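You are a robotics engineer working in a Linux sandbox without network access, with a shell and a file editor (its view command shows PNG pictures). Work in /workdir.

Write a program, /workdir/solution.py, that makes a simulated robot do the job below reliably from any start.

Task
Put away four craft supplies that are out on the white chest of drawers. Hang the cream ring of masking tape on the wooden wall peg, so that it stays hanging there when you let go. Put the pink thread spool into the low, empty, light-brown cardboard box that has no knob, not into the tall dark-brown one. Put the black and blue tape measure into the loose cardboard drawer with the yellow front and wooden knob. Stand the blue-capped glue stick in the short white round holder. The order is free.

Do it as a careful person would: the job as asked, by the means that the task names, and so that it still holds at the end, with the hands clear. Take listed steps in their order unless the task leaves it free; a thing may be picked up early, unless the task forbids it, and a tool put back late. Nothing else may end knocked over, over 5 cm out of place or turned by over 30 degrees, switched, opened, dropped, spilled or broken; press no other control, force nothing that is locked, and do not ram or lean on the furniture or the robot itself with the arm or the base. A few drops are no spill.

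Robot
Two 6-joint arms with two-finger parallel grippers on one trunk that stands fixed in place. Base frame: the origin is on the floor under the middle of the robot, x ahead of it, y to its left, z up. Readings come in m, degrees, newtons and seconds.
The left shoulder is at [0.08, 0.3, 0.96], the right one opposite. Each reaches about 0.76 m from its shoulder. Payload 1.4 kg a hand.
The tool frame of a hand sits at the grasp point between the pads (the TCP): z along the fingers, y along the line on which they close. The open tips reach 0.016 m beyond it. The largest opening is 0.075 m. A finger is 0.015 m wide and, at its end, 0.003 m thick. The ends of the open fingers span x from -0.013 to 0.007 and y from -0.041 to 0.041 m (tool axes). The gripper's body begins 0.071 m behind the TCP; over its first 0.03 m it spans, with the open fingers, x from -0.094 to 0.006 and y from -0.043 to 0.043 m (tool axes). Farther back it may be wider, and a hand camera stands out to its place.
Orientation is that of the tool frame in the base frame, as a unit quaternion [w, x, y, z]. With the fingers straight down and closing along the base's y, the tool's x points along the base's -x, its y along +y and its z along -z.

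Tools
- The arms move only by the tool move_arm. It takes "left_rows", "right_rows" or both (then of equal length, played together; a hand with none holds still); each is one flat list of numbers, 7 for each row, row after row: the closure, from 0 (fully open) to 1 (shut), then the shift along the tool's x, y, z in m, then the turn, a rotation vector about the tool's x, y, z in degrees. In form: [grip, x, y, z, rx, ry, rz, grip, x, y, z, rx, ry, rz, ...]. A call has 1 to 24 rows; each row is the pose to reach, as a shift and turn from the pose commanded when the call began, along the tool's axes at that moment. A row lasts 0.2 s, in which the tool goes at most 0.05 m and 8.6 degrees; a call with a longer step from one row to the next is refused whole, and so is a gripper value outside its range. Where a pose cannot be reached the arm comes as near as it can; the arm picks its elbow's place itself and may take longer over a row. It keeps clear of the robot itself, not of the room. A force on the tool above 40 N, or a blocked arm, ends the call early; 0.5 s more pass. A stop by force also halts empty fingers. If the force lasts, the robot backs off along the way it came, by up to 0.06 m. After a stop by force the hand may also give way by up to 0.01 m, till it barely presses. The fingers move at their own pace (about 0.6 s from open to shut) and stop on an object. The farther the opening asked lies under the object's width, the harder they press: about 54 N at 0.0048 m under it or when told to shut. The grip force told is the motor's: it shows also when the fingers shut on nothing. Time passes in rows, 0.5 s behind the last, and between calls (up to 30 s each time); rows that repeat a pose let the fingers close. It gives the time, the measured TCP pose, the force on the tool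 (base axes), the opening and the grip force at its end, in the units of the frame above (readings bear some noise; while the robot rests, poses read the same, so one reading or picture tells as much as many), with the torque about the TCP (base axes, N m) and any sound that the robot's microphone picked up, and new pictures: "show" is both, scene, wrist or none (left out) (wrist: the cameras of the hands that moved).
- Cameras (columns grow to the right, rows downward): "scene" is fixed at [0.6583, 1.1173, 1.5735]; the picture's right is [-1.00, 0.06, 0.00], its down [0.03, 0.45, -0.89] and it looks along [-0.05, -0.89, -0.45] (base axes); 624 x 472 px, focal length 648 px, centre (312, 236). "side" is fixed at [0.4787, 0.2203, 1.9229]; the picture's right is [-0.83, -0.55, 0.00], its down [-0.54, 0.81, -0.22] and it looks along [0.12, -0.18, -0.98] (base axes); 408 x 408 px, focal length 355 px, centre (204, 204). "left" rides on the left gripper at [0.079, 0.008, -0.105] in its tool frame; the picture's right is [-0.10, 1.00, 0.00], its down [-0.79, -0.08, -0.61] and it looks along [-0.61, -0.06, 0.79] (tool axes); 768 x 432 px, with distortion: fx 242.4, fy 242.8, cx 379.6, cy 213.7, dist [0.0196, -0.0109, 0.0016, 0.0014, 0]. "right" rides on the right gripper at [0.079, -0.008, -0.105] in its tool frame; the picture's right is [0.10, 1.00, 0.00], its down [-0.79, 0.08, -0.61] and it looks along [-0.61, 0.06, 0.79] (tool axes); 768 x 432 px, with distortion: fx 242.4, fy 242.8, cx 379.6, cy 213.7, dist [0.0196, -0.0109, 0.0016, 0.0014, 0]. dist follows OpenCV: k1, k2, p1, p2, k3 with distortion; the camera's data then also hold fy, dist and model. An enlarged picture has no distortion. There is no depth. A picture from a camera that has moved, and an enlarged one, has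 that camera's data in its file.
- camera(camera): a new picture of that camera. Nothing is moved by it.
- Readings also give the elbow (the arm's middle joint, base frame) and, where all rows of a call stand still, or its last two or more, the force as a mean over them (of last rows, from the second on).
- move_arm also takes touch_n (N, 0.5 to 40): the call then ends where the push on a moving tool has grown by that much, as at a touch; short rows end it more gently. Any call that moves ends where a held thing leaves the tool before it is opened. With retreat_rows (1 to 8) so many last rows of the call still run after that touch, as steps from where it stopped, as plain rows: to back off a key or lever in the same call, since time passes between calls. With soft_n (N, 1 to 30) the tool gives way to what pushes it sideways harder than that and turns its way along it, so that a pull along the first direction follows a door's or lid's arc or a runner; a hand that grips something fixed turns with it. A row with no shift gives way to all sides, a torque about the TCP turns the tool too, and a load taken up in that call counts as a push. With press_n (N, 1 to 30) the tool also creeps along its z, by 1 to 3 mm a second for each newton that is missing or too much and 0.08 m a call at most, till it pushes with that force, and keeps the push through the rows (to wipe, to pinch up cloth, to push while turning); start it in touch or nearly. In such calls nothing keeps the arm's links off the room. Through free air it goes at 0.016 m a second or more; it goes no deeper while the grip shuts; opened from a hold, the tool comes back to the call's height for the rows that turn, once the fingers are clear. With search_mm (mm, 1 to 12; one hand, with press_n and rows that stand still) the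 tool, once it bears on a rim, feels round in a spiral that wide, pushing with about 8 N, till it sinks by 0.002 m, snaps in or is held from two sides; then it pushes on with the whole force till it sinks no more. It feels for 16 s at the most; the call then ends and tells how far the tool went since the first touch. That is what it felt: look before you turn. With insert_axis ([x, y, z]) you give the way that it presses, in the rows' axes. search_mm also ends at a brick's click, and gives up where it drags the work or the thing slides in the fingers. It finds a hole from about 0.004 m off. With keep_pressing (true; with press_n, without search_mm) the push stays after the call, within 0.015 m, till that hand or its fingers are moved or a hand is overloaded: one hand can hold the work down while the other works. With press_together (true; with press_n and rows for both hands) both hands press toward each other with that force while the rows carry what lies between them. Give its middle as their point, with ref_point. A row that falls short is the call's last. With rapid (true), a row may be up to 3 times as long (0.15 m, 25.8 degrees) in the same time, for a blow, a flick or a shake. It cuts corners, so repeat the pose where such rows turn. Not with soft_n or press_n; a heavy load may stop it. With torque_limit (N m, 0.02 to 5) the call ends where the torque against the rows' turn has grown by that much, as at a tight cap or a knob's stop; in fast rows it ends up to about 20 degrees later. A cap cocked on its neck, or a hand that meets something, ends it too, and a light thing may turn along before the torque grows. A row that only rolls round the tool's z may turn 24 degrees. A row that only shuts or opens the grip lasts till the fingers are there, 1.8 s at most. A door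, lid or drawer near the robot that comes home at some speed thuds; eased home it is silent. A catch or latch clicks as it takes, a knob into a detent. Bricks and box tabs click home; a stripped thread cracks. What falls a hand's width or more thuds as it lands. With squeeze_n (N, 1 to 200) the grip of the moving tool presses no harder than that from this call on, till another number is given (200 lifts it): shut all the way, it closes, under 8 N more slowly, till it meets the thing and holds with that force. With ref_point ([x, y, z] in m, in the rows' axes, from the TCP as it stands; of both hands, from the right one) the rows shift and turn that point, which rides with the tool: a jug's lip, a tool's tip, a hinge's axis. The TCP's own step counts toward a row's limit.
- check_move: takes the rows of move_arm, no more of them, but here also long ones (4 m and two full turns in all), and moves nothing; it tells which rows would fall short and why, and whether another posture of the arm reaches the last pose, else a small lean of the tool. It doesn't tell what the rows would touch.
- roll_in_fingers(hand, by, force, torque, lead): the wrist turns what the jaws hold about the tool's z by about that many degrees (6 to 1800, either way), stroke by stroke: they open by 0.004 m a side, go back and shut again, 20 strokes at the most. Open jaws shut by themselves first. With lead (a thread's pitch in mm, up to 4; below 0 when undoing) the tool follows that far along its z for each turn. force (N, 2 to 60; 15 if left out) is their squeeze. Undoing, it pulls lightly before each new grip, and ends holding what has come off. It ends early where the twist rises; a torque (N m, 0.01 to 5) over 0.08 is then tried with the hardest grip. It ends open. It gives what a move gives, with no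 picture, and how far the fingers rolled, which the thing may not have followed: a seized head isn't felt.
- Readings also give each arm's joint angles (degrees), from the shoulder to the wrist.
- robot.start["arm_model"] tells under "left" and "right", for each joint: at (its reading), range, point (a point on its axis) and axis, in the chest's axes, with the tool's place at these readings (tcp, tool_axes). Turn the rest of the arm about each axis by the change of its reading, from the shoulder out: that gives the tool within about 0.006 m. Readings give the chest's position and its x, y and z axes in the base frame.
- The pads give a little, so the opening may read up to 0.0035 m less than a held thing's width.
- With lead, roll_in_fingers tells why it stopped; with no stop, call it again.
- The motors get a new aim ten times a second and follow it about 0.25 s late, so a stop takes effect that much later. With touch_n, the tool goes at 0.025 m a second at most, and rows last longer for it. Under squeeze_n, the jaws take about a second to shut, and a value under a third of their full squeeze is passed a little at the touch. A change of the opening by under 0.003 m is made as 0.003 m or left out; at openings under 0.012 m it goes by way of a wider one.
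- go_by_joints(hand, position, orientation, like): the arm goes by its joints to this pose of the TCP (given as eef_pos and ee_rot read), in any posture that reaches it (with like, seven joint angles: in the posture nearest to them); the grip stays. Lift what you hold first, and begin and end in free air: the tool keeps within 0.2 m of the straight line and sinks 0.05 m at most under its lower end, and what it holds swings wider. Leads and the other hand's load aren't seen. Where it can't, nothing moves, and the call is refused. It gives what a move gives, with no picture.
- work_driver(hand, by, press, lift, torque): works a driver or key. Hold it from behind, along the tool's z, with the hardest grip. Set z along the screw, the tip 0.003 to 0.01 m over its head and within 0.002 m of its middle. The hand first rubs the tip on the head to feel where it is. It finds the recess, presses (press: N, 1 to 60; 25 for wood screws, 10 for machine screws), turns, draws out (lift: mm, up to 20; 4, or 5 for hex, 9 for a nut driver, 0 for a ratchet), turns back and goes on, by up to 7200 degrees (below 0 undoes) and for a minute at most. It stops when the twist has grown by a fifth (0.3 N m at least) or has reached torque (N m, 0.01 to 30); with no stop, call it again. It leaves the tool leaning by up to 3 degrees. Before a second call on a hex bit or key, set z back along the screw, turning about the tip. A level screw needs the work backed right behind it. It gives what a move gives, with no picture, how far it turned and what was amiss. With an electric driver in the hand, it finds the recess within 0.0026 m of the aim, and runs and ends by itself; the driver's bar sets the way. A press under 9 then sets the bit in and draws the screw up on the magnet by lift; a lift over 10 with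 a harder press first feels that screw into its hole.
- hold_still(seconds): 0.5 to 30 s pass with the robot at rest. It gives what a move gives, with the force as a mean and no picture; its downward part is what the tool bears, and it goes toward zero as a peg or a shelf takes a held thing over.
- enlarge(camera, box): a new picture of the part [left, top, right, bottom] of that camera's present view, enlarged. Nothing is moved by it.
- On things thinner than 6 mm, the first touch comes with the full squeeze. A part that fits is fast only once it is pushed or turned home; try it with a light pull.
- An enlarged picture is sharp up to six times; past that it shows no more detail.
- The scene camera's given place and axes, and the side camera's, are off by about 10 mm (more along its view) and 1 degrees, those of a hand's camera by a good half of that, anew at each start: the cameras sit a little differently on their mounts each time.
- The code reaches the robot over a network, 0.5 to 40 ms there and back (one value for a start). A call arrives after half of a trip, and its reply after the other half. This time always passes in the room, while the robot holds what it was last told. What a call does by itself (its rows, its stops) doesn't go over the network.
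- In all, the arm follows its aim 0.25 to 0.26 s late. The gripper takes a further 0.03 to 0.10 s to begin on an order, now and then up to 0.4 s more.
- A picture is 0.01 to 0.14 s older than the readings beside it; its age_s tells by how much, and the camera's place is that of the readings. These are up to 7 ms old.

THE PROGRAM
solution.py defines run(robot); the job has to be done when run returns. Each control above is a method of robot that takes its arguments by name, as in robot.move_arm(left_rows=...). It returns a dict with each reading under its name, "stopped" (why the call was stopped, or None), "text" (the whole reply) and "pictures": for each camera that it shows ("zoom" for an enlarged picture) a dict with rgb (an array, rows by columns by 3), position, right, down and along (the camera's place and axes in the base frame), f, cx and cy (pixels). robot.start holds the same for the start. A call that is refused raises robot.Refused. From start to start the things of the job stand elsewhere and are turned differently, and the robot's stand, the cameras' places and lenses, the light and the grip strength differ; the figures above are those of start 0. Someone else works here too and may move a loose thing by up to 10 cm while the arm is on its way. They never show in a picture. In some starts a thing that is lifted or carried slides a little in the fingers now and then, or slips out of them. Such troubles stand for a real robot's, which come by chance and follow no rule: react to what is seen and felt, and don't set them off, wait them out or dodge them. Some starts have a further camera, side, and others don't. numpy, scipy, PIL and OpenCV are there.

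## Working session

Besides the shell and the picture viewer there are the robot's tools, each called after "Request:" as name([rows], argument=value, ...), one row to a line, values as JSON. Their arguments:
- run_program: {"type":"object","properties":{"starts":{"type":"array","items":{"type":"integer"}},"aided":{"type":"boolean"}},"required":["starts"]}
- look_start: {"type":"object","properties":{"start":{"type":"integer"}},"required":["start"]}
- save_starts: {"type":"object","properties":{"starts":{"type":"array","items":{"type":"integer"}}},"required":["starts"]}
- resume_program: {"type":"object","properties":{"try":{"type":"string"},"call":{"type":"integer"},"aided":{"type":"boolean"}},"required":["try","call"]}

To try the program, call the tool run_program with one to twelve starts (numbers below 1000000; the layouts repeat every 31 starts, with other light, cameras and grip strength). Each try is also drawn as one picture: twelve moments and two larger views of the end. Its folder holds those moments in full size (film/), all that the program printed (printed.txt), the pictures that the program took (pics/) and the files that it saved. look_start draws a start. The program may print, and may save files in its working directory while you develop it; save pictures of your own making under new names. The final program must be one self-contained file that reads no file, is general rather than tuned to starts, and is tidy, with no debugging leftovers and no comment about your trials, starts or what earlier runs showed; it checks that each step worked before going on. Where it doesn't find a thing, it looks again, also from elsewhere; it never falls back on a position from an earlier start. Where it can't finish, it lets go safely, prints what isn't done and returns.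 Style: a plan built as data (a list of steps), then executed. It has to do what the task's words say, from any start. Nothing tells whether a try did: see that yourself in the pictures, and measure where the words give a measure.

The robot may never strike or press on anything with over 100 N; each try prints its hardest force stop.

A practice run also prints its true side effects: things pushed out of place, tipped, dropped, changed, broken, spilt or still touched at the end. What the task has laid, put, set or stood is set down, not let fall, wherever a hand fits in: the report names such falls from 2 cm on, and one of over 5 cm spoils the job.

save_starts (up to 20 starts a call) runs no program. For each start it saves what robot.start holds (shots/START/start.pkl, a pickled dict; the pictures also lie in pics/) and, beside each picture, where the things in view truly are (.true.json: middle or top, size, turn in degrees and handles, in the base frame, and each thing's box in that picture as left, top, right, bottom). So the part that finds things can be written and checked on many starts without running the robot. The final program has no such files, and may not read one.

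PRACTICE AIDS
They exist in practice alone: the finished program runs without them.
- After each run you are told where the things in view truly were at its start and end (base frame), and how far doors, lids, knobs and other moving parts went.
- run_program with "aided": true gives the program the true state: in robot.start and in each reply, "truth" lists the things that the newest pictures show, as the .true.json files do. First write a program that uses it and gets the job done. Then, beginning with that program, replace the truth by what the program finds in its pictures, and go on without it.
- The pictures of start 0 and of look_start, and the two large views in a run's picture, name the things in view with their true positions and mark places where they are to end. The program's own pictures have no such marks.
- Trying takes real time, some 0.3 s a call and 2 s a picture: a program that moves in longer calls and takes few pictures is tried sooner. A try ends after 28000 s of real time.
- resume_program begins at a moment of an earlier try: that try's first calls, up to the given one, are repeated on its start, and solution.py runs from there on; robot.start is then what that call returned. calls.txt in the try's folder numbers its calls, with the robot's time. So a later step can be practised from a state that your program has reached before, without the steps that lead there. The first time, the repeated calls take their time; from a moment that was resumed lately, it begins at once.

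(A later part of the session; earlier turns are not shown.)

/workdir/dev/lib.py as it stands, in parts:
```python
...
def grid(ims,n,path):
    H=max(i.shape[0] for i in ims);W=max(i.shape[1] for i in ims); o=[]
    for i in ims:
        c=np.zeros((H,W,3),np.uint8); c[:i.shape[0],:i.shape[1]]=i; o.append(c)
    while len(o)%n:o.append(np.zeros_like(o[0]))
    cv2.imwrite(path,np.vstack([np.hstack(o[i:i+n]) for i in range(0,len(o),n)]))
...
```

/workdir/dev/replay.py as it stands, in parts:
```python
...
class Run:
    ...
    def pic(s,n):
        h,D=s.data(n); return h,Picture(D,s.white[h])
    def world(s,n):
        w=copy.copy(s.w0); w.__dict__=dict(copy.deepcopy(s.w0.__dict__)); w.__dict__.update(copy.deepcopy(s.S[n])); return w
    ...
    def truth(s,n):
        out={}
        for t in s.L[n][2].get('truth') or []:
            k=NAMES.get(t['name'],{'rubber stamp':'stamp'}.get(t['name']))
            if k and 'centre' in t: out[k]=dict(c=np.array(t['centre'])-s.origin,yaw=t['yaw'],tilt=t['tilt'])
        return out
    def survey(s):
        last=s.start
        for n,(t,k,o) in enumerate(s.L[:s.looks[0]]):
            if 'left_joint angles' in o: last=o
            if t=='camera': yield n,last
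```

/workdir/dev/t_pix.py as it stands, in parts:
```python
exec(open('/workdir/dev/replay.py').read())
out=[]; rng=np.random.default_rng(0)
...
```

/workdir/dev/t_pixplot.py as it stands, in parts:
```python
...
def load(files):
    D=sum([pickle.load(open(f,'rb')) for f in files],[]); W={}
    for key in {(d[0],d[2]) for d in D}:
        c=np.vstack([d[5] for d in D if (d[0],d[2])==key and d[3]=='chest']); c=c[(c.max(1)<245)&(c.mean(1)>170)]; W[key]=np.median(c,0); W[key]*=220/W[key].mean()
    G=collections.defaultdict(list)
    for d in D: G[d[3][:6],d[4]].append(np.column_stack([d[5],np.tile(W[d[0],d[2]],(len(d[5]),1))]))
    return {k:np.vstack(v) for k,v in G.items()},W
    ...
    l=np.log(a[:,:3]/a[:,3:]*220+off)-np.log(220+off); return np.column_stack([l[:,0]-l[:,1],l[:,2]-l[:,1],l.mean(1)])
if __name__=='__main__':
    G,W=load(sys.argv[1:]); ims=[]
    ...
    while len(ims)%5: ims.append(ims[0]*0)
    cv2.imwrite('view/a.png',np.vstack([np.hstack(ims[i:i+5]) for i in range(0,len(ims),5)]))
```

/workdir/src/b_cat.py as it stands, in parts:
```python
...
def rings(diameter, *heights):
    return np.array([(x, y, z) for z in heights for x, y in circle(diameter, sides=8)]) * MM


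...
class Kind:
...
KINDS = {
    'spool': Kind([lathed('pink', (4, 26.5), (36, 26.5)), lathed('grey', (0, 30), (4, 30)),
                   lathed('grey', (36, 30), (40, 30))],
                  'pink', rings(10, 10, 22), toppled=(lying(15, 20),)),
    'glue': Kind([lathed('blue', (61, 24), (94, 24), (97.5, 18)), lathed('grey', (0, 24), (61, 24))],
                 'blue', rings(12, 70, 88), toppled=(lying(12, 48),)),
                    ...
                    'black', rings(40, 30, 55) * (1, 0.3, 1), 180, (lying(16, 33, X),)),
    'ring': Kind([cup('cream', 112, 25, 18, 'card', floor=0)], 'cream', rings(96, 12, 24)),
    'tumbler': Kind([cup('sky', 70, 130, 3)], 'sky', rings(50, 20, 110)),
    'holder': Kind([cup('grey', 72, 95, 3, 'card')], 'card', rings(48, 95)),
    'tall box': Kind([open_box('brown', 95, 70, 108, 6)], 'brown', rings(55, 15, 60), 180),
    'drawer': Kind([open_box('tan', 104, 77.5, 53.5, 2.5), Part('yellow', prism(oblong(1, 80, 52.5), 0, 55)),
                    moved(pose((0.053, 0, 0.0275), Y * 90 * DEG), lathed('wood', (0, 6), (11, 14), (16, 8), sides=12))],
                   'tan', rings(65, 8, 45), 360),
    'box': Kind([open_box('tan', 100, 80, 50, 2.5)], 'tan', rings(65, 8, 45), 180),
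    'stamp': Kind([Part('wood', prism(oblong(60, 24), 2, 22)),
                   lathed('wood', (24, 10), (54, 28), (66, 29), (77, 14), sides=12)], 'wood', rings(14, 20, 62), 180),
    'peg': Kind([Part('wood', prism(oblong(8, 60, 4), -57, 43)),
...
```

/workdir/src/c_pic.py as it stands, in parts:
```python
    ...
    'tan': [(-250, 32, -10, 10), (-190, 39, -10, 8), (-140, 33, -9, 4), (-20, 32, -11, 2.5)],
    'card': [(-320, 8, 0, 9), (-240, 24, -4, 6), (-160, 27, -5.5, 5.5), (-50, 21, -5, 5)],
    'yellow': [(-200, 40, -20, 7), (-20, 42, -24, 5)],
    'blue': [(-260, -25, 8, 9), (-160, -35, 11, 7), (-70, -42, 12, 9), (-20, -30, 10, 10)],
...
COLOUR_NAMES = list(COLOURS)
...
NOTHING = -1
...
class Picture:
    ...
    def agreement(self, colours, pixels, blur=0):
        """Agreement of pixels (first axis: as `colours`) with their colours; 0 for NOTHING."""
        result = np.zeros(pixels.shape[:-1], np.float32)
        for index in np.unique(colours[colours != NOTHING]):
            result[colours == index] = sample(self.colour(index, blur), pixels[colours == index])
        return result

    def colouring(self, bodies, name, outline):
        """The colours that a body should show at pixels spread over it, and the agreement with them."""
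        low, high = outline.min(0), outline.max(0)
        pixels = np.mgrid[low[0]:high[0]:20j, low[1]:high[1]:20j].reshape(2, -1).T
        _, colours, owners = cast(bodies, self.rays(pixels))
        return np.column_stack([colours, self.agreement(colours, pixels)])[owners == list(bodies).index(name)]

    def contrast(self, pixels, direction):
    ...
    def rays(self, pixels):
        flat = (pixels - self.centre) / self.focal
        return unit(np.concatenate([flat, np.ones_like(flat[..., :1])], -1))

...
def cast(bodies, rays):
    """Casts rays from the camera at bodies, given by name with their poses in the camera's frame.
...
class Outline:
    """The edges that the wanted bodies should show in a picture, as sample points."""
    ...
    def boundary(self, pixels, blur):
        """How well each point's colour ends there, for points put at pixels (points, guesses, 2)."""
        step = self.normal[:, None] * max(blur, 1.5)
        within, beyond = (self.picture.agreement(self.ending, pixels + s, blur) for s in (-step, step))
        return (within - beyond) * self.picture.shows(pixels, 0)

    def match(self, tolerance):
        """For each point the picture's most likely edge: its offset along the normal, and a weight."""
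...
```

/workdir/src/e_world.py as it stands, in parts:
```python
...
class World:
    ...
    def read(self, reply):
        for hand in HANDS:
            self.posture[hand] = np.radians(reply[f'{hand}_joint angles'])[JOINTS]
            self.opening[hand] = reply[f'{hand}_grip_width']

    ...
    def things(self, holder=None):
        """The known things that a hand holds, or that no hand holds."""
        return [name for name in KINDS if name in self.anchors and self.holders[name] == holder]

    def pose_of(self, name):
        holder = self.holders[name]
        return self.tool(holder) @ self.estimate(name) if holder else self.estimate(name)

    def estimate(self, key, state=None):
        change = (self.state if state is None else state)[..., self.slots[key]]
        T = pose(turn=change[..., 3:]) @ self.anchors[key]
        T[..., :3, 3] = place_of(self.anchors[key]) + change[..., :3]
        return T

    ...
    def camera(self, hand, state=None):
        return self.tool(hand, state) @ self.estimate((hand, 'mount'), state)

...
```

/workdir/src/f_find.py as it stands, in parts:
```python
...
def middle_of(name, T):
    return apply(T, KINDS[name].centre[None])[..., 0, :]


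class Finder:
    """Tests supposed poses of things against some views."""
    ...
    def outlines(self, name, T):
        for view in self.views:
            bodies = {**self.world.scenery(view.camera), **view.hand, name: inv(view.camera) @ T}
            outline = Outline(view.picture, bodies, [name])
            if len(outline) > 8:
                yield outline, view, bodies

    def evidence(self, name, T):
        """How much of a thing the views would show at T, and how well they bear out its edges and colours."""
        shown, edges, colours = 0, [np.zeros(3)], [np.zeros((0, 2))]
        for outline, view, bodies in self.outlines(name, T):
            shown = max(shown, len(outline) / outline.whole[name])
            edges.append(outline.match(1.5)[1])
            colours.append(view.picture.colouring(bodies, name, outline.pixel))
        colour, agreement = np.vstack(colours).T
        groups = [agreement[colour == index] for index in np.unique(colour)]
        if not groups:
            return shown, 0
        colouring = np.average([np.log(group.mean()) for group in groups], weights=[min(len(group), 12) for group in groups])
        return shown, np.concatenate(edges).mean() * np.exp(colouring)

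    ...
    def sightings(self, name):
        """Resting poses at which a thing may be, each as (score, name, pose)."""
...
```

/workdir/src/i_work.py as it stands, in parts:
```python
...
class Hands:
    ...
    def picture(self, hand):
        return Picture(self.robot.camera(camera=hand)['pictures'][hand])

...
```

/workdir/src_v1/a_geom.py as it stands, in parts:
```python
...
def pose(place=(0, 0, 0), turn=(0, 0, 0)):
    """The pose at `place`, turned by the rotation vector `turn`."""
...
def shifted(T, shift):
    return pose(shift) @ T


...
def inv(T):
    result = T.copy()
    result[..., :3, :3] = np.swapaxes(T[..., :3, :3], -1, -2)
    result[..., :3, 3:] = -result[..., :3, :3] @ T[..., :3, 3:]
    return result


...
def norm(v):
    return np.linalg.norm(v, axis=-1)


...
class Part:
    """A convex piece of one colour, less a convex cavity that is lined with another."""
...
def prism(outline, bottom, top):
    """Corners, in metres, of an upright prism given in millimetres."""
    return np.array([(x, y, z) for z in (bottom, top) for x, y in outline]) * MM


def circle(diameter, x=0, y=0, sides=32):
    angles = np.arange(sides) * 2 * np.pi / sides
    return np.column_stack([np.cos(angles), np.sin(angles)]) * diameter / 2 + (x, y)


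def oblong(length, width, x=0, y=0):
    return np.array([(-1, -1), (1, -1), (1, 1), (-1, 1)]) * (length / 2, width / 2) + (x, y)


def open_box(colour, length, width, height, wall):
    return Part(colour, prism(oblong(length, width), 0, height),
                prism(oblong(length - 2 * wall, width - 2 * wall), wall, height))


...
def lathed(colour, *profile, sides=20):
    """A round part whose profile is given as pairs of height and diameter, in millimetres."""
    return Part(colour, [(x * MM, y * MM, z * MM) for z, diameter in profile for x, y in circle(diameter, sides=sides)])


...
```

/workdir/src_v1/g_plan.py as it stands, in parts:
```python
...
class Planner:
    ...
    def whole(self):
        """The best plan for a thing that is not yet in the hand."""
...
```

```bash
cd /workdir && python - <<'E'
def sub(f,a,b):
    s=open(f).read(); assert s.count(a)==1,(f,a,s.count(a)); open(f,'w').write(s.replace(a,b))
sub('src/c_pic.py',"    'card': [(-320, 8, 0, 9), (-240, 24, -4, 6), (-160, 27, -5.5, 5.5), (-50, 21, -5, 5)],\n","    'card': [(-320, 10, 0, 9), (-240, 27, -4, 8), (-160, 28, -6, 5), (-110, 25.5, -6.5, 3.5), (-20, 24, -7, 2.5)],\n    'buff': [(-260, 22, -4, 6), (-160, 22, -5, 5), (-110, 17, -4, 3), (-60, 17, -4, 2.5)],\n")
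sub('src/c_pic.py',"[(-200, 40, -20, 7), (-20, 42, -24, 5)]","[(-210, 37, -20, 6), (-120, 41, -22, 4), (-20, 39, -23, 3)]")
sub('src/b_cat.py',"25, 18, 'card'","25, 18, 'buff'")
sub('src/b_cat.py',"open_box('tan', 104","open_box('card', 104")
sub('src/b_cat.py',"lathed('wood', (0, 6), (11, 14)","lathed('tan', (0, 6), (11, 14)")
sub('src/b_cat.py',"'tan', rings(65, 8, 45), 360","'card', rings(65, 8, 45), 360")
E
cat > dev/t_feat.py <<'E'
exec(open('/workdir/dev/replay.py').read())
def feats(F,name,T):
    v=F.views[0]
    for o,view,bodies in F.outlines(name,T):
        shown=len(o)/o.whole[name]; wgt=o.match(1.5)[1]; c=view.picture.colouring(bodies,name,o.pixel)
        if not len(c): return None
        g=[c[c[:,0]==i,1] for i in np.unique(c[:,0])]; col=np.exp(np.average([np.log(x.mean()) for x in g],weights=[min(len(x),12) for x in g]))
        tell=(o.ending!=NOTHING)&(o.ending!=COLOUR_NAMES.index('grey')); bd=o.boundary(o.pixel[:,None],1)[:,0]
        return shown,len(o),wgt.mean(),col,bd[tell].mean() if tell.any() else 0,wgt[tell].mean() if tell.any() else 0,tell.sum()
out=[]; rng=np.random.default_rng(0)
for d in sys.argv[2:]:
    R=Run(d)
    for n in R.looks:
        h,p=R.pic(n); w=R.world(-n); T=R.truth(n); w.missing=set(); F=Finder(w,[w.view(h,p)])
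        for k in KINDS:
            if k not in w.anchors: continue
            P=w.pose_of(k)
            if k in T:
                if norm(middle_of(k,P)-T[k]['c'])>0.005: continue
            elif k not in('peg','tumbler','tall box'): continue
            f=feats(F,k,P)
            if f and f[0]>0.25:
                out.append((d,n,k,'held' if w.holders[k] else 'stowed' if k in w.stowed else 'true',*f))
                for r in (0.015,0.03,0.07):
                    a=rng.uniform(0,7); Q=shifted(P,r*np.array([np.cos(a),np.sin(a),0] if k!='peg' else [0,np.cos(a),np.sin(a)]))
                    f=feats(F,k,Q)
                    if f and f[0]>0.25 and not w.holders[k] and k not in w.stowed: out.append((d,n,k,'off%d'%(r*1000),*f))
pickle.dump(out,open(sys.argv[1],'wb'))
E
cat > dev/t_feat2.py <<'E'
import pickle,numpy as np,sys
D=sum([pickle.load(open(f,'rb')) for f in('view/fA.pkl','view/fB.pkl')],[])
for k in dict.fromkeys(d[2] for d in D):
    for c in('true','held','stowed','off15','off30','off70'):
        x=np.array([d[4:] for d in D if d[2]==k and d[3]==c and d[4]>0.4])
        if not len(x): continue
        q=(0,5,50) if 'off' not in c else (50,95,100)
        def P(v): return ' '.join('%3.0f'%(100*a) for a in np.percentile(v,q))
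        print('%-8s %-6s %3d edge %s | col %s | bound %s | tedge %s | e*c %s | te*c %s'%(k,c,len(x),P(x[:,2]),P(x[:,3]),P(x[:,4]),P(x[:,5]),P(x[:,2]*x[:,3]),P(x[:,5]*x[:,3])))
E
cat > dev/par.sh <<'E'
#!/bin/bash
# par.sh script outprefix runs... : splits the runs over two processes
export OMP_NUM_THREADS=1 OPENBLAS_NUM_THREADS=1; s=$1; o=$2; shift 2; a=(); b=(); i=0
for r in "$@"; do if ((i++%2)); then b+=($r); else a+=($r); fi; done
(ulimit -v 2000000; timeout 560 python $s view/${o}A.pkl "${a[@]}" > view/${o}A.txt 2>&1) & (ulimit -v 2000000; timeout 560 python $s view/${o}B.pkl "${b[@]}" > view/${o}B.txt 2>&1); wait; cat view/${o}A.txt view/${o}B.txt
E
chmod +x dev/par.sh; time dev/par.sh dev/t_feat.py f $(ls runs | grep 008); python dev/t_feat2.py
```

```text
spool    true   176 edge  17  22  30 | col  54  59  71 | bound  10  16  27 | tedge  15  26  40 | e*c  11  14  22 | te*c  11  18  29
spool    held    27 edge  25  28  35 | col  64  68  78 | bound  12  16  25 | tedge  22  23  31 | e*c  20  21  28 | te*c  16  18  23
spool    stowed   6 edge  40  41  48 | col  46  54  78 | bound  12  14  25 | tedge  14  15  31 | e*c  20  23  37 | te*c   6   8  25
spool    off15  166 edge   5  16  21 | col  49  63  71 | bound   3  25  47 | tedge   3  16  34 | e*c   2   8  14 | te*c   1   9  19
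spool    off30  156 edge   2   7  14 | col  15  46  55 | bound  -1   7  25 | tedge   0   5  19 | e*c   0   3   7 | te*c   0   2  10
spool    off70  125 edge   1   6  10 | col   6  17  46 | bound  -0   0  26 | tedge   0   1  11 | e*c   0   0   4 | te*c   0   0   5
glue     true    87 edge  21  29  38 | col  42  72  77 | bound  11  28  41 | tedge  29  36  50 | e*c   9  22  29 | te*c  12  27  38
glue     held    39 edge  30  32  46 | col  42  72  80 | bound  25  27  34 | tedge  33  35  43 | e*c  14  24  35 | te*c  15  25  34
glue     stowed   9 edge  32  34  38 | col  32  34  42 | bound  27  28  33 | tedge  38  39  45 | e*c  12  12  16 | te*c  14  14  19
glue     off15   87 edge   3  11  15 | col  58  69  72 | bound   2  12  31 | tedge   3  12  23 | e*c   2   7   9 | te*c   2   8  15
glue     off30   89 edge   2   4  11 | col  32  55  69 | bound  -0   4   9 | tedge   1   5  12 | e*c   0   2   4 | te*c   0   2   5
glue     off70   72 edge   1   4   7 | col  28  38  59 | bound   0   3   5 | tedge   1   3  13 | e*c   0   1   2 | te*c   0   1   4
measure  true    28 edge  37  38  44 | col  46  48  61 | bound  26  32  40 | tedge  37  38  44 | e*c  18  19  27 | te*c  18  20  27
measure  held    42 edge  38  39  45 | col  40  43  62 | bound  29  29  38 | tedge  35  35  44 | e*c  17  19  29 | te*c  15  17  28
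measure  stowed 128 edge  15  18  40 | col  26  27  54 | bound  13  15  29 | tedge  14  18  41 | e*c   4   5  20 | te*c   4   5  20
measure  off15   28 edge   5  17  25 | col  33  58  65 | bound   1   8  15 | tedge   4  17  25 | e*c   2  10  13 | te*c   1  10  13
measure  off30   28 edge   4   8  15 | col  26  44  61 | bound   1   4  15 | tedge   3   8  15 | e*c   1   3   6 | te*c   1   3   6
measure  off70   23 edge   2   5   6 | col   9  25  29 | bound  -0   2   4 | tedge   2   5   6 | e*c   0   1   1 | te*c   0   1   1
ring     true   212 edge  34  38  53 | col  61  65  85 | bound  19  24  44 | tedge  32  37  51 | e*c  20  26  45 | te*c  19  25  44
ring     held    57 edge  30  37  45 | col  54  70  81 | bound  16  20  34 | tedge  30  35  45 | e*c  21  29  38 | te*c  21  28  37
ring     stowed   7 edge  32  32  33 | col  63  67  82 | bound  22  22  27 | tedge  33  34  37 | e*c  21  22  27 | te*c  23  24  30
ring     off15  207 edge  11  24  33 | col  67  78  87 | bound   6  18  25 | tedge   9  21  30 | e*c   7  17  24 | te*c   6  15  22
ring     off30  209 edge   6  13  31 | col  46  65  76 | bound   1   8  18 | tedge   5  12  23 | e*c   3   7  18 | te*c   2   6  14
ring     off70  198 edge   2   6  19 | col  17  46  59 | bound  -1   3   6 | tedge   2   5  16 | e*c   0   2   8 | te*c   0   2   7
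tumbler  true   178 edge  26  39  50 | col  42  72  92 | bound  28  37  49 | tedge  20  38  50 | e*c  16  30  46 | te*c  16  29  45
tumbler  off15  163 edge  15  31  46 | col  81  95  96 | bound  13  42  53 | tedge  13  32  46 | e*c  12  29  44 | te*c  11  29  44
tumbler  off30  167 edge   8  17  34 | col  68  93  98 | bound   6  22  37 | tedge   7  18  34 | e*c   5  14  29 | te*c   4  15  29
tumbler  off70  151 edge   2  13  20 | col  32  85  98 | bound   1  10  31 | tedge   2  13  22 | e*c   1  10  19 | te*c   0  11  19
holder   true   158 edge  24  26  40 | col  31  34  84 | bound   0   1  33 | tedge   0   3  52 | e*c   8   9  33 | te*c   0   2  45
holder   off15  155 edge   8  19  23 | col  68  83  91 | bound   4  26  44 | tedge   7  33  56 | e*c   5  15  19 | te*c   4  26  47
holder   off30  155 edge   4  12  18 | col  51  68  89 | bound   1  13  23 | tedge   2  19  31 | e*c   2   7  11 | te*c   1  12  20
holder   off70  143 edge   3   8  12 | col  19  57  90 | bound  -0   7  11 | tedge   1  10  24 | e*c   1   3   8 | te*c   0   3  14
drawer   true   191 edge  31  34  45 | col  14  22  67 | bound  16  24  34 | tedge  29  33  45 | e*c   7  10  30 | te*c   7  10  29
drawer   off15  192 edge   7  20  26 | col  25  57  74 | bound   2  15  24 | tedge   5  19  28 | e*c   2   6  12 | te*c   1   6  15
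drawer   off30  175 edge   3  14  21 | col  16  40  66 | bound   0  10  16 | tedge   2  13  20 | e*c   0   3   7 | te*c   0   3   7
drawer   off70  140 edge   2   8  20 | col   9  25  62 | bound   1   5  12 | tedge   1   7  18 | e*c   0   1   4 | te*c   0   1   5
box      true   223 edge  31  36  46 | col  58  65  81 | bound  18  20  30 | tedge  27  33  47 | e*c  22  25  37 | te*c  19  22  38
box      off15  219 edge  13  25  40 | col  73  84  90 | bound  14  26  39 | tedge  12  25  36 | e*c   9  19  31 | te*c   8  20  29
box      off30  221 edge   6  17  28 | col  63  81  89 | bound   5  17  32 | tedge   5  19  27 | e*c   4  11  22 | te*c   3  12  21
box      off70  199 edge   3   9  27 | col  38  68  93 | bound   2   7  21 | tedge   2   9  27 | e*c   1   4  25 | te*c   1   4  25
tall box true    71 edge  28  30  42 | col  60  64  77 | bound  14  17  31 | tedge  21  24  38 | e*c  18  22  32 | te*c  17  18  30
tall box off15   71 edge  12  23  37 | col  72  85  90 | bound  11  28  36 | tedge   9  22  29 | e*c   9  19  34 | te*c   6  18  26
tall box off30   75 edge   6  18  35 | col  64  84  91 | bound   5  17  35 | tedge   4  17  40 | e*c   3  15  28 | te*c   3  14  32
tall box off70   83 edge   4  11  14 | col  40  74  87 | bound   2  16  22 | tedge   3  14  22 | e*c   2   6   9 | te*c   1   8  12
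stamp    true    85 edge  10  11  20 | col  41  50  62 | bound   5   9  20 | tedge  10  12  22 | e*c   7   7  12 | te*c   7   8  14
stamp    off15   86 edge   6  16  25 | col  43  61  71 | bound   3  18  26 | tedge   4  14  26 | e*c   2   9  12 | te*c   2   7  12
stamp    off30   78 edge   2   9  12 | col  27  54  63 | bound   1  10  23 | tedge   2   7  13 | e*c   1   4   8 | te*c   1   4   8
stamp    off70   71 edge   0   5  11 | col   5  37  51 | bound  -0   4  11 | tedge   0   6   9 | e*c   0   2   5 | te*c   0   1   4
peg      true    93 edge  19  25  39 | col  64  68  82 | bound  17  25  40 | tedge  20  29  46 | e*c  13  20  30 | te*c  13  22  35
peg      off15   93 edge   4  17  24 | col  61  77  87 | bound   1  18  30 | tedge   3  20  28 | e*c   2  11  21 | te*c   2  12  24
peg      off30   84 edge   2  10  19 | col  45  69  79 | bound   1  11  16 | tedge   2   9  18 | e*c   1   5  12 | te*c   1   5  11
peg      off70   78 edge   1   4   9 | col  14  33  60 | bound  -0   3   8 | tedge   1   4   8 | e*c   0   1   2 | te*c   0   1   2
real	0m49.473s
user	1m22.888s
sys	0m0.595s
```

```bash
cd /workdir && cat > dev/t_low.py <<'E'
exec(open('/workdir/dev/replay.py').read())
D=sum([pickle.load(open(f,'rb')) for f in('view/fA.pkl','view/fB.pkl')],[])
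def crop(p,o,size=250,text=''):
    c=(o.pixel.min(0)+o.pixel.max(0))/2; r=max(np.ptp(o.pixel,axis=0).max()*0.7,30); s=size/(2*r); M=np.array([[s,0,size/2-s*c[0]],[0,s,size/2-s*c[1]]])
    im=cv2.warpAffine((255*(p.rgb[:,:,::-1].clip(0,255)/255)**0.7).astype(np.uint8),M,(size,size),flags=cv2.INTER_CUBIC)
    for q in (o.pixel*s+M[:,2]).round().astype(int): cv2.circle(im,tuple(map(int,q)),0,(0,255,0),1)
    cv2.putText(im,text,(2,12),0,0.4,(0,255,255),1); return im
if __name__=='__main__':
  sel=[]
  for a in sys.argv[1:]:
    k,c=a.split(':'); x=sorted([d for d in D if d[2]==k and d[3]==c and d[4]>0.4],key=lambda d:d[6]*d[7]); sel+=x[:24:4]
  ims={}
  for d in sorted({x[0] for x in sel}):
    R=Run(d)
    for x in sel:
        if x[0]==d:
            h,p=R.pic(x[1]); w=R.world(-x[1]); w.missing=set(); ims[x]=crop(p,Outline(p,w.bodies(h),[x[2]]),text='%s #%d e%.2f c%.2f'%(d[4:],x[1],x[6],x[7]))
  grid([ims[x] for x in sel],6,'view/a.png')
E
export OMP_NUM_THREADS=1 OPENBLAS_NUM_THREADS=1; (ulimit -v 2500000; timeout 500 python dev/t_low.py holder:true drawer:true stamp:true spool:true measure:stowed)
```

```text
(no output)
```

View /workdir/view/a.png

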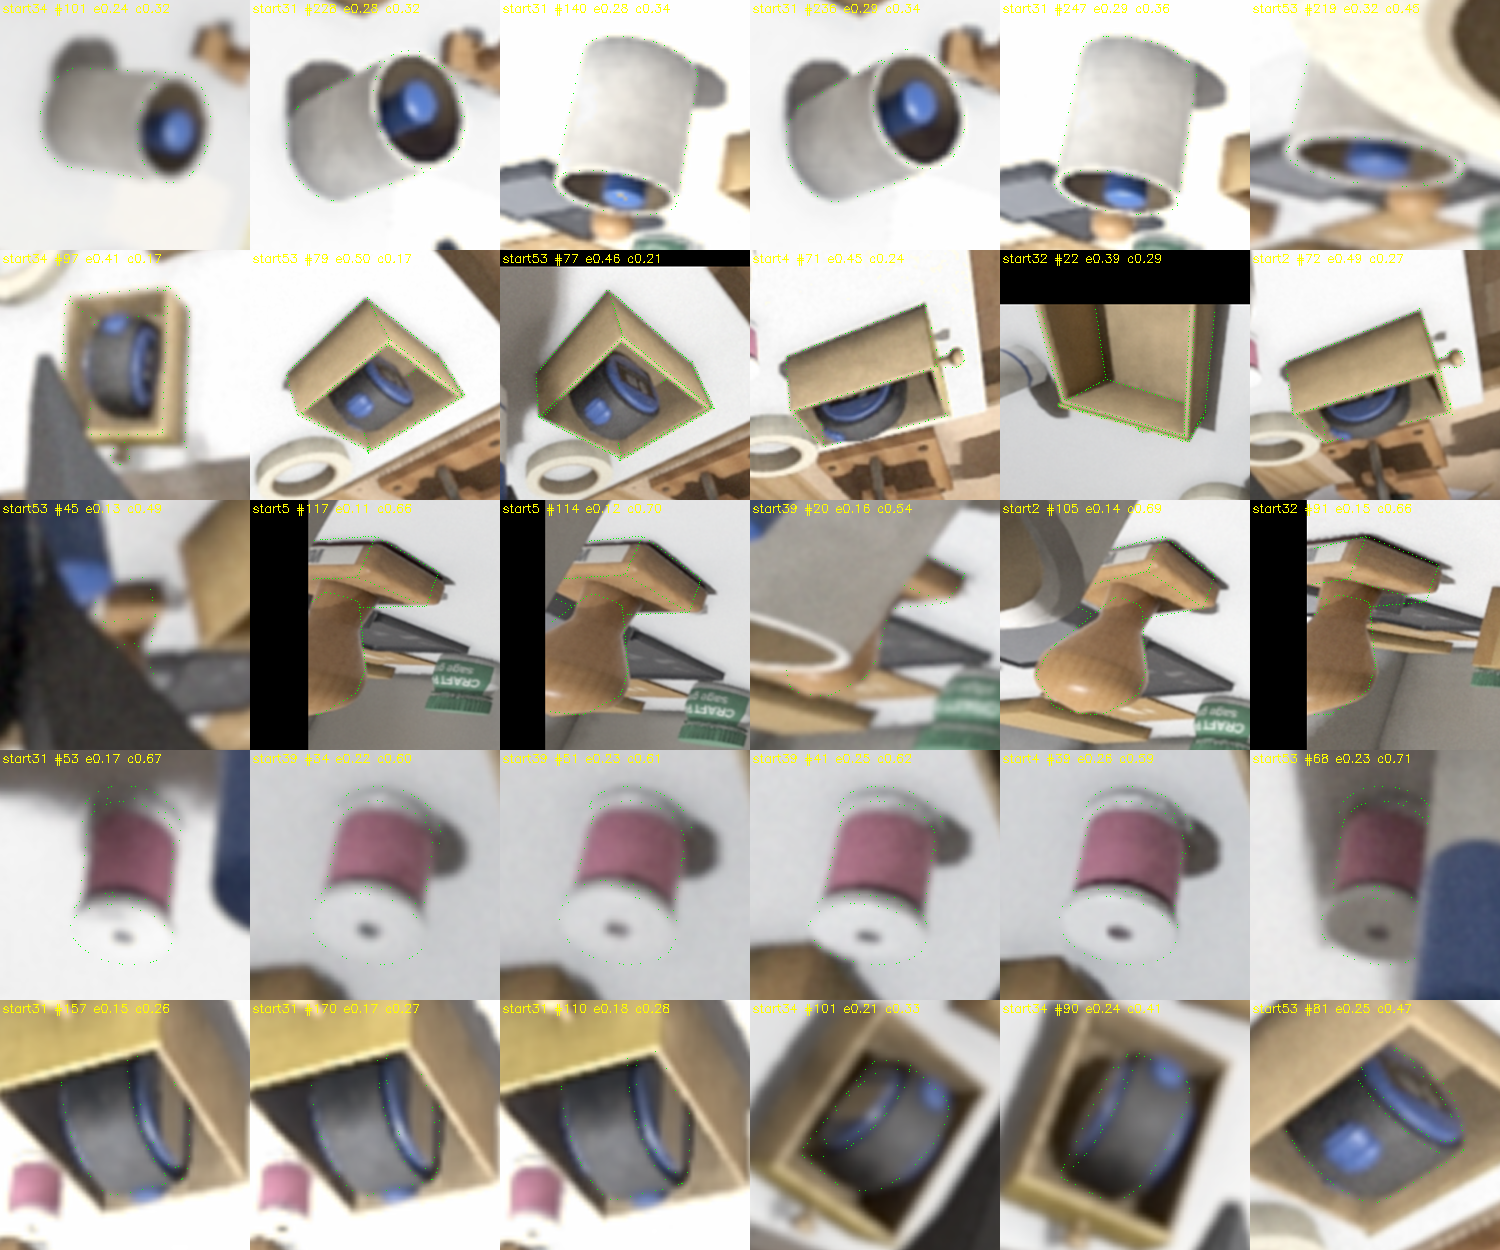

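```bash
cd /workdir/runs && for r in 008_*; do echo $r $(grep -oE "\*[a-z]{3} [0-9./]+\([^)]*\)" $r/dev.txt | sed -E 's/\*([a-z])[a-z]{2} [0-9./]+/\1/' | tr -d '\n' | sed 's/ /,/g'); done; sed -n '/put measure \[ 0.5/,+0p' 008_start53/dev.txt; python - <<'E'
import pickle
L=pickle.load(open('008_start53/log.pkl','rb'))
for n in (27,28,166): print(L[n][2]['text'][:900].replace('\n',' | '),'\n')
E
grep -n -A14 "REPLAN spool" 008_start53/dev.txt | cut -c1-150
```

```text
008_start2 m(-1,-1,-0|0/1)m(-2,0,1|2/1)m(-2,-0,2|0/1)m(-3,0,1|0/1)m(-2,-0,2|0/1)g(2,0,-3|1/1)g(2,-1,-3|3/2)g(2,0,-3|1/1)g(1,-1,-1|1/1)g(1,-1,-1|1/1)s(-0,-0,-0|1/1)s(-1,0,1|5/5)s(-0,0,1|3/2)s(-1,-0,0|2/3)s(-0,1,1|2/3)r(0,-0,0|1/0)r(-0,-2,1|91/90)r(-0,-2,0|91/90)r(0,-4,1|90/90)r(-1,-2,1|90/90)
008_start31 m(-2,-1,0|1/1)m(-1,-0,1|2/2)m(-2,-1,1|0/1)m(-2,-0,1|0/1)m(-3,-0,2|0/1)g(0,-1,-0|1/1)g(1,-2,-0|3/1)g(1,-1,-0|2/3)g(1,-1,0|1/2)g(-1,-2,0|1/2)r(0,-0,0|0/0)r(3,-1,1|83/83)r(1,-1,-0|81/81)r(2,-1,1|81/81)r(0,-0,-0|82/81)
008_start32 m(-0,-1,-0|1/0)m(-1,-0,0|1/1)m(-1,-0,1|0/1)m(-1,-0,2|0/1)m(-1,-0,2|1/1)g(1,-1,-1|2/0)g(1,-0,-1|1/1)g(1,-1,-1|1/2)g(0,-2,0|1/2)g(-0,-1,0|1/2)s(1,1,-0|3/1)s(0,1,-0|1/2)s(1,1,0|1/4)s(-0,1,-1|1/4)s(-0,1,0|1/1)r(1,0,-2|2/0)r(2,-1,-1|90/90)r(3,-1,-1|91/91)r(1,-2,-1|91/91)r(1,-2,-1|90/90)
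008_start34 m(-0,-0,-1|2/1)m(-1,0,-0|1/3)m(-0,-0,1|1/2)m(-2,0,2|1/2)m(-2,0,3|1/2)g(1,-1,-0|1/1)g(1,-1,0|2/3)g(0,-1,0|3/3)g(-0,-0,0|2/3)g(0,-1,0|2/3)r(2,-1,-0|1/0)r(1,-1,1|90/90)r(0,-1,0|90/90)r(0,-2,0|90/90)r(-0,-2,0|90/90)
008_start39 m(-1,-1,1|1/1)m(-2,-1,2|2/1)m(-3,-0,2|0/0)m(-3,-0,3|1/1)m(-3,-1,3|0/0)g(1,-1,-2|2/2)g(2,-2,-1|3/3)g(2,-1,-1|2/3)g(1,-1,-1|2/3)g(1,-1,-1|2/4)s(-1,-1,-0|1/0)s(1,-0,-1|5/4)s(2,0,-2|5/4)s(1,-0,-1|5/3)s(2,0,-2|4/3)r(-1,1,1|1/1)r(0,0,-0|91/91)r(1,-1,-0|91/91)r(0,-2,0|91/91)r(-0,-2,0|91/91)
008_start4 m(-1,-1,0|1/1)m(-2,-0,1|2/2)m(-2,-0,1|2/2)m(-3,-0,2|3/2)m(-3,1,2|0/1)m(-3,0,2|0/1)m(-3,-0,3|0/2)g(1,-1,-3|4/1)g(1,-1,-3|2/4)g(0,-0,-3|2/4)g(1,-1,-2|2/3)g(-0,-1,-2|1/3)s(-0,-1,-0|1/1)s(1,0,-1|1/2)s(1,0,-1|1/1)s(0,0,-0|1/1)s(1,0,-1|1/2)r(1,-1,-1|1/0)r(1,-0,2|91/90)r(0,-2,1|90/90)r(-0,-1,1|90/90)r(-0,-1,1|90/90)
008_start5 m(-2,-0,1|0/0)m(-2,0,1|2/1)m(-3,1,2|0/1)m(-4,-0,3|0/1)m(-3,0,2|0/1)g(-0,0,-2|1/1)g(1,-0,-2|3/3)g(1,-1,-1|2/2)g(-0,-1,0|2/3)g(-0,-1,-0|2/3)s(-0,-1,-0|0/0)s(-1,1,0|1/1)s(-0,1,0|1/1)s(0,0,1|1/1)s(0,0,1|1/1)r(1,-1,1|0/1)r(-0,-2,0|91/91)r(-1,-1,1|90/90)r(-1,-2,0|90/90)r(-1,-3,1|90/90)
008_start53 m(-2,-1,-1|3/0)m(1,2,0|2/3)m(1,2,1|1/2)m(1,2,2|1/2)m(0,2,3|0/2)g(1,-0,-0|1/1)g(0,-1,-0|2/2)g(0,-1,-0|3/3)g(-1,-0,1|2/3)g(-1,-1,1|2/3)s(1,-0,0|1/0)s(1,0,0|1/2)s(0,1,-0|1/2)s(0,1,-0|1/2)s(0,2,-1|1/2)r(1,0,-0|1/1)r(1,-1,1|90/89)r(2,-2,-0|91/91)r(1,-3,-0|91/91)r(1,-1,-1|91/91)r(2,-0,-1|8/9)r(1,0,-0|8/9)r(-6,-2,-2|91/88)r(-5,-3,-1|92/89)r(-1,-2,-1|90/89)r(0,-4,-2|91/91)r(3,0,-2|6/6)r(2,-0,-2|6/6)r(0,-3,-2|89/88)r(1,-1,-0|4/4)r(1,-1,-1|4/4)r(1,-4,-1|89/88)r(0,-4,-1|90/89)r(1,-1,-1|5/5)r(1,-1,-1|5/5)r(-1,-1,2|87/85)r(-2,-0,1|87/86)r(-2,-1,-2|87/86)r(-1,-0,-2|87/86)
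[ 25]    put measure [ 0.5 -0.1 19.5] tilt 155 ('left',)
t: 74.0 | left_eef_pos: [0.4133, 0.0975, 0.8946] | left_ee_rot: [0.232, -0.03, 0.972, -0.015] | left_wrist_force: [-1.4, 0.7, 0.6] | left_mean force: [-1.19, 0.69, 0.93] | left_wrist_torque: [-0.03, -0.08, 0.02] | left_grip_width: 0.0317 | left_grasp_force: 32.3 | left_joint angles: [31.8, 18.8, 0.0, 103.4, 34.2, 103.0, 32.6] | left_elbow: [0.149, 0.2451, 1.21] | right_eef_pos: [0.2827, -0.3017, 1.074] | right_ee_rot: [0.258, -0.003, 0.966, -0.005] | right_wrist_force: [1.3, -0.2, 1.9] | right_mean force: [0.82, 0.03, 1.3] | right_wrist_torque: [-0.04, 0.07, -0.01] | right_grip_width: 0.0749 | right_grasp_force: 0.0 | right_joint angles: [-0.1, -24.4, 0.0, 103.9, 70.6, 90.3, -0.6] | right_elbow: [-0.0292, -0.3001, 1.1999] | left joints allow a turn about the tool's z of: [160.0, -80.0] | chest position: [0.0001, 0.0, 0.9601] | chest axes: [[1.0, 0.0, 0.0], [0.0, 1.0, 0.0], [0.0, 0.0, 1.0]] 

t: 76.7 | left_eef_pos: [0.4117, 0.0986, 0.9566] | left_ee_rot: [0.22, -0.028, 0.975, -0.007] | left_wrist_force: [0.2, 0.6, 0.1] | left_wrist_torque: [0.03, 0.03, -0.02] | left_grip_width: 0.0 | left_grasp_force: 43.2 | left_joint angles: [31.8, 17.0, 0.0, 90.9, 50.0, 103.0, 32.6] | left_elbow: [0.143, 0.249, 1.212] | right_eef_pos: [0.2827, -0.3018, 1.074] | right_ee_rot: [0.258, -0.004, 0.966, -0.005] | right_wrist_force: [0.2, -0.4, 0.2] | right_wrist_torque: [-0.02, 0.0, 0.04] | right_grip_width: 0.0749 | right_grasp_force: 0.1 | right_joint angles: [-0.1, -24.4, 0.0, 103.9, 70.6, 90.4, -0.6] | right_elbow: [-0.0293, -0.3, 1.201] | left joints allow a turn about the tool's z of: [160.0, -80.0] | chest position: [0.0001, 0.0, 0.9601] | chest axes: [[1.0, 0.0, 0.0], [0.0, 1.0, 0.0], [0.0, 0.0, 1.0]] | stopped in row 7 (left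 hand): the held thing left the tool; the commanded pose is now the measured one 

t: 345.0 | left_eef_pos: [0.5397, 0.042, 0.9335] | left_ee_rot: [0.285, 0.192, 0.936, -0.074] | left_wrist_force: [0.6, -0.4, 0.4] | left_wrist_torque: [0.03, 0.04, 0.02] | left_grip_width: 0.0 | left_grasp_force: 39.3 | left_joint angles: [28.3, 41.1, 0.0, 63.0, 41.6, 91.2, 4.8] | left_elbow: [0.2309, 0.2081, 1.159] | right_eef_pos: [0.2825, -0.3003, 1.0746] | right_ee_rot: [0.278, -0.005, 0.961, 0.002] | right_wrist_force: [0.3, -0.4, 0.4] | right_wrist_torque: [0.0, 0.01, 0.01] | right_grip_width: 0.04 | right_grasp_force: 0.1 | right_joint angles: [-0.4, -26.5, 0.0, 105.7, 68.5, 89.4, -0.9] | right_elbow: [-0.0378, -0.299, 1.196] | left joints allow a turn about the tool's z of: [120.0, -110.0] | chest position: [0.0001, 0.0, 0.9601] | chest axes: [[1.0, 0.0, 0.0], [0.0, 1.0, 0.0], [0.0, 0.0, 1.0]] | stopped in row 7 (left hand): the held thing left the tool; the commanded pose is now the measured one 

218:[ 98] REPLAN spool 2.2 lean 0 [  4.4 -12.    0.  155.7]
219-[ 99] ROUTE right room 30
220-[ 99]   #132 r t288.9 15 rows to [-104.  -124.1   59.1] [-9.5  1.9 -9.5] F [-4.  -0.6 -0.2] w28.2 g22 
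221-[100] LOOK #133 *spo 0.8/0.22(1 0 0|1/2) rin 0.4/0.47 tum 0.7/0.46 box 0.6/0.35 peg 1.0/0.39
222-[100]   #134 r t291.1 5 rows to [ 8.8 -6.6 18.2] [-0.1  0.4 -0. ] F [-4.5 -0.8 -0.1] w28.2 g22 
223-[100]   #135 r t292.4 4 rows to [-2.2 -0.6 -1.4] [ 0.2 -0.4 -0. ] F [-5.3  0.4 -0.8] w28.2 g21 
224-[100]    off [ 0.8  0.1 -1.2] [-0.1  0.1 -0. ]
225-[100] LOOK #136 *spo 0.8/0.18(0 1 -0|1/2) tum 0.6/0.47 box 0.6/0.38 peg 1.0/0.39
226-[100]   #137 r t294.6 5 rows to [14.1 -0.6 19.7] [-0.1 -0.4  0.1] F [-0.1  0.8  1.6] w28.2 g22 
227-[100]   #138 r t296.0 4 rows to [6.3 0.9 4. ] [-0.2  0.7  0.1] F [-1.8  0.5  0.6] w28.2 g22 
228-[100]   #139 r t297.3 4 rows to [-2.   0.2 -1.6] [0.1 0.1 0.2] F [-7.8 -1.3 -1.2] w28.2 g22 
229-[100]    off [-0.5 -0.2 -2.7] [-0.   0.   0.2]
230-[101] LOOK #140 *spo 0.8/0.07(0 1 -0|1/2) tum 0.6/0.48 box 0.6/0.40 peg 1.0/0.39
231-[101]   #141 r t299.5 5 rows to [10.6 -0.8 16.8] [ 0.1 -0.3  0.2] F [ 0.4 -0.2  1.2] w28.2 g22 
232-[101]   #142 r t300.9 4 rows to [2.3 0.3 2.4] [ 0.1 -0.  -0.1] F [ 0.  -0.7  1.8] w28.2 g22 
```

```bash
cd /workdir && python - <<'E'
def sub(f,a,b):
    s=open(f).read(); assert s.count(a)==1,(f,a,s.count(a)); open(f,'w').write(s.replace(a,b))
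sub('src/c_pic.py','''        _, colours, owners = cast(bodies, self.rays(pixels))
        return np.column_stack([colours, self.agreement(colours, pixels)])[owners == list(bodies).index(name)]
''','''        around = pixels + np.array([(0, 0), (-1, -1), (-1, 1), (1, -1), (1, 1)])[:, None]
        _, colours, owners = (a.reshape(5, -1) for a in cast(bodies, self.rays(around.reshape(-1, 2))))
        within = ((owners == list(bodies).index(name)) & (colours == colours[0])).all(0)
        return np.column_stack([colours[0], self.agreement(colours[0], pixels)])[within]
''')
sub('src/f_find.py',"np.log(group.mean()) for group in groups], weights=[min(len(group), 12) for group in groups])","np.log(group.mean() + 0.03) for group in groups], weights=[min(len(group), 25) for group in groups])")
sub('src/b_cat.py',"""    'stamp': Kind([Part('wood', prism(oblong(60, 24), 2, 22)),
                   lathed('wood', (24, 10), (54, 28), (66, 29), (77, 14), sides=12)], 'wood', rings(14, 20, 62), 180),""",
"""    'stamp': Kind([Part('wood', prism(oblong(60, 30), 4, 21)), lathed('wood', (21, 15), (38, 13), sides=12),
                   lathed('wood', (38, 13), (56, 27), (64, 30), (72, 26), (78, 12), sides=12)],
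                  'wood', rings(14, 20, 62), 180),""")
E
sed -i 's/col=np.exp(np.average(\[np.log(x.mean()) for x in g\],weights=\[min(len(x),12)/col=np.exp(np.average([np.log(x.mean()+0.03) for x in g],weights=[min(len(x),25)/' dev/t_feat.py
cat > dev/t_stamp.py <<'E'
exec(open('/workdir/dev/replay.py').read())
exec(open('/workdir/dev/t_low.py').read().split("if __name__")[0].split('\n',2)[2])
V=[]
for d,ns in (('008_start5',(114,105,67,71)),('008_start2',(105,112,72,66)),('008_start32',(91,72,66))):
    R=Run(d)
    for n in R.looks:
        h,p=R.pic(n); w=R.world(-n); T=pose((0.212,-0.4985,0),Z*np.pi/2); B={**w.bodies(h),'stamp':inv(w.camera(h))@T}; o=Outline(p,B,['stamp'])
        if len(o)/o.whole['stamp']>0.7 and o.depth.mean()<0.27 and len(V)<24 and n%2: V.append((crop(p,o,text='%d %.2f'%(n,o.match(1.5)[1].mean()))))
grid(V[:12],6,'view/a.png')
E
export OMP_NUM_THREADS=1 OPENBLAS_NUM_THREADS=1; (ulimit -v 2500000; timeout 500 python dev/t_stamp.py)
```

```text
(no output)
```

View /workdir/view/a.png

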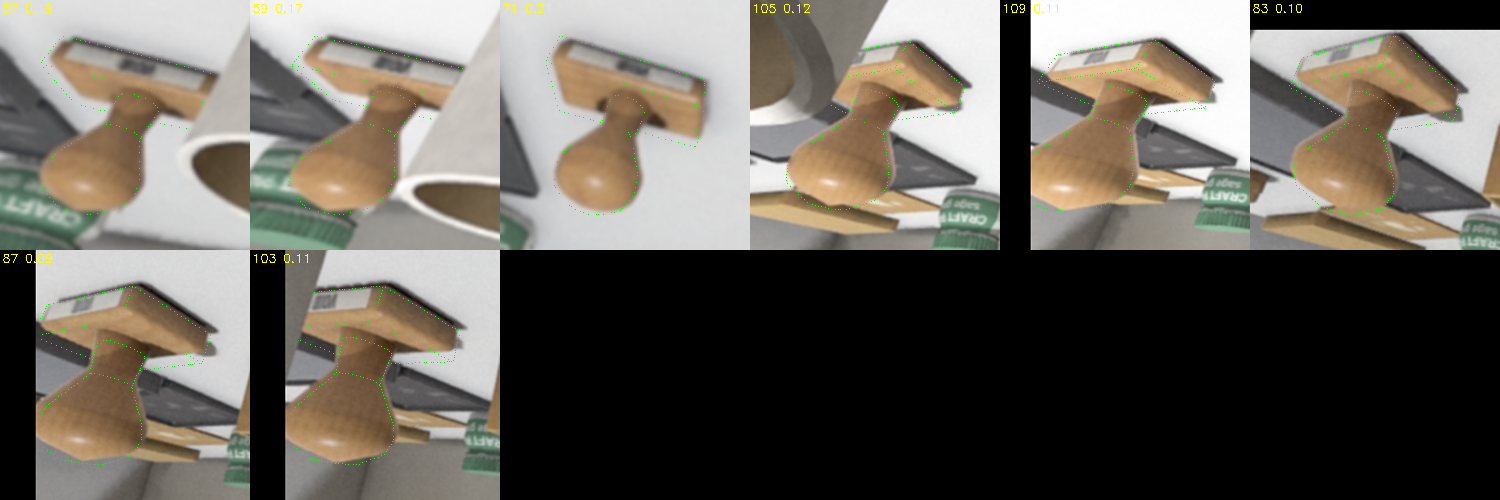

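```bash
cd /workdir && python - <<'E'
def sub(f,a,b):
    s=open(f).read(); assert s.count(a)==1,(f,a,s.count(a)); open(f,'w').write(s.replace(a,b))
sub('src/b_cat.py',"""Part('wood', prism(oblong(60, 30), 4, 21)), lathed('wood', (21, 15), (38, 13), sides=12),
                   lathed('wood', (38, 13), (56, 27), (64, 30), (72, 26), (78, 12), sides=12)]""","""Part('wood', prism(oblong(59, 29), 3, 16)), lathed('wood', (10, 15), (48, 12), sides=12),
                   lathed('wood', (30, 6), (56, 26), (64, 29), (72, 24), (77, 12), sides=12)]""")
sub('src/b_cat.py',"'wood', rings(14, 20, 62), 180)","'wood', rings(14, 15, 62), 180)")
E
cat > dev/t_surv2.py <<'E'
exec(open('/workdir/dev/replay.py').read())
for d in sys.argv[2:]:
    R=Run(d); w=R.world(R.looks[0]); views=[]
    for n,rep in R.survey():
        h,p=R.pic(n); w.read(rep); views.append(w.view(h,p))
    F=Finder(w,views); s=d; w.missing=set(); true={k:w.estimate(k) for k in w.things()}; true['stamp']=pose((0.212,-0.4985,0),Z*np.pi/2); w.handled=set(KINDS)
    for k in KINDS:
        S=sorted(F.sightings(k),key=lambda a:-a[0]); near=[a for a in S if norm(middle_of(k,a[2])-middle_of(k,true[k]))<0.012 and a[2][2,2]>0.5]; far=[a for a in S if norm(middle_of(k,a[2])-middle_of(k,true[k]))>0.03]; other=[a for a in S if a[2][2,2]<0.5]
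        s+=' %s %.0f/%.0f%s'%(k[:3],100*near[0][0] if near else -1,100*far[0][0] if far else 0,'/t%.0f'%(100*other[0][0]) if other else '')
    print(s,flush=True)
E
time dev/par.sh dev/t_surv2.py x $(ls runs | grep 008)
```

```text
008_start2 spo 12/0/t4 glu 34/7/t7 mea 22/11/t6 rin 51/2 tum 40/0 hol 30/3 tal 30/3 dra 33/0 box 27/6 sta 30/10 peg 35/0
Traceback (most recent call last):
  File "/workdir/dev/t_surv2.py", line 8, in <module>
    S=sorted(F.sightings(k),key=lambda a:-a[0]); near=[a for a in S if norm(middle_of(k,a[2])-middle_of(k,true[k]))<0.012 and a[2][2,2]>0.5]; far=[a for a in S if norm(middle_of(k,a[2])-middle_of(k,true[k]))>0.03]; other=[a for a in S if a[2][2,2]<0.5]
                                                                                                          ~~~~^^^
KeyError: 'drawer'
008_start31 spo 18/0/t5 glu 27/10/t10 mea 15/2/t3 rin 39/2 tum 38/0 hol 17/3 tal 19/1 dra 27/5 box 19/4 sta 20/15 peg 26/0
Traceback (most recent call last):
  File "/workdir/dev/t_surv2.py", line 8, in <module>
    S=sorted(F.sightings(k),key=lambda a:-a[0]); near=[a for a in S if norm(middle_of(k,a[2])-middle_of(k,true[k]))<0.012 and a[2][2,2]>0.5]; far=[a for a in S if norm(middle_of(k,a[2])-middle_of(k,true[k]))>0.03]; other=[a for a in S if a[2][2,2]<0.5]
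                                                                                                          ~~~~^^^
KeyError: 'spool'
real	0m18.615s
user	0m29.026s
sys	0m1.081s
```

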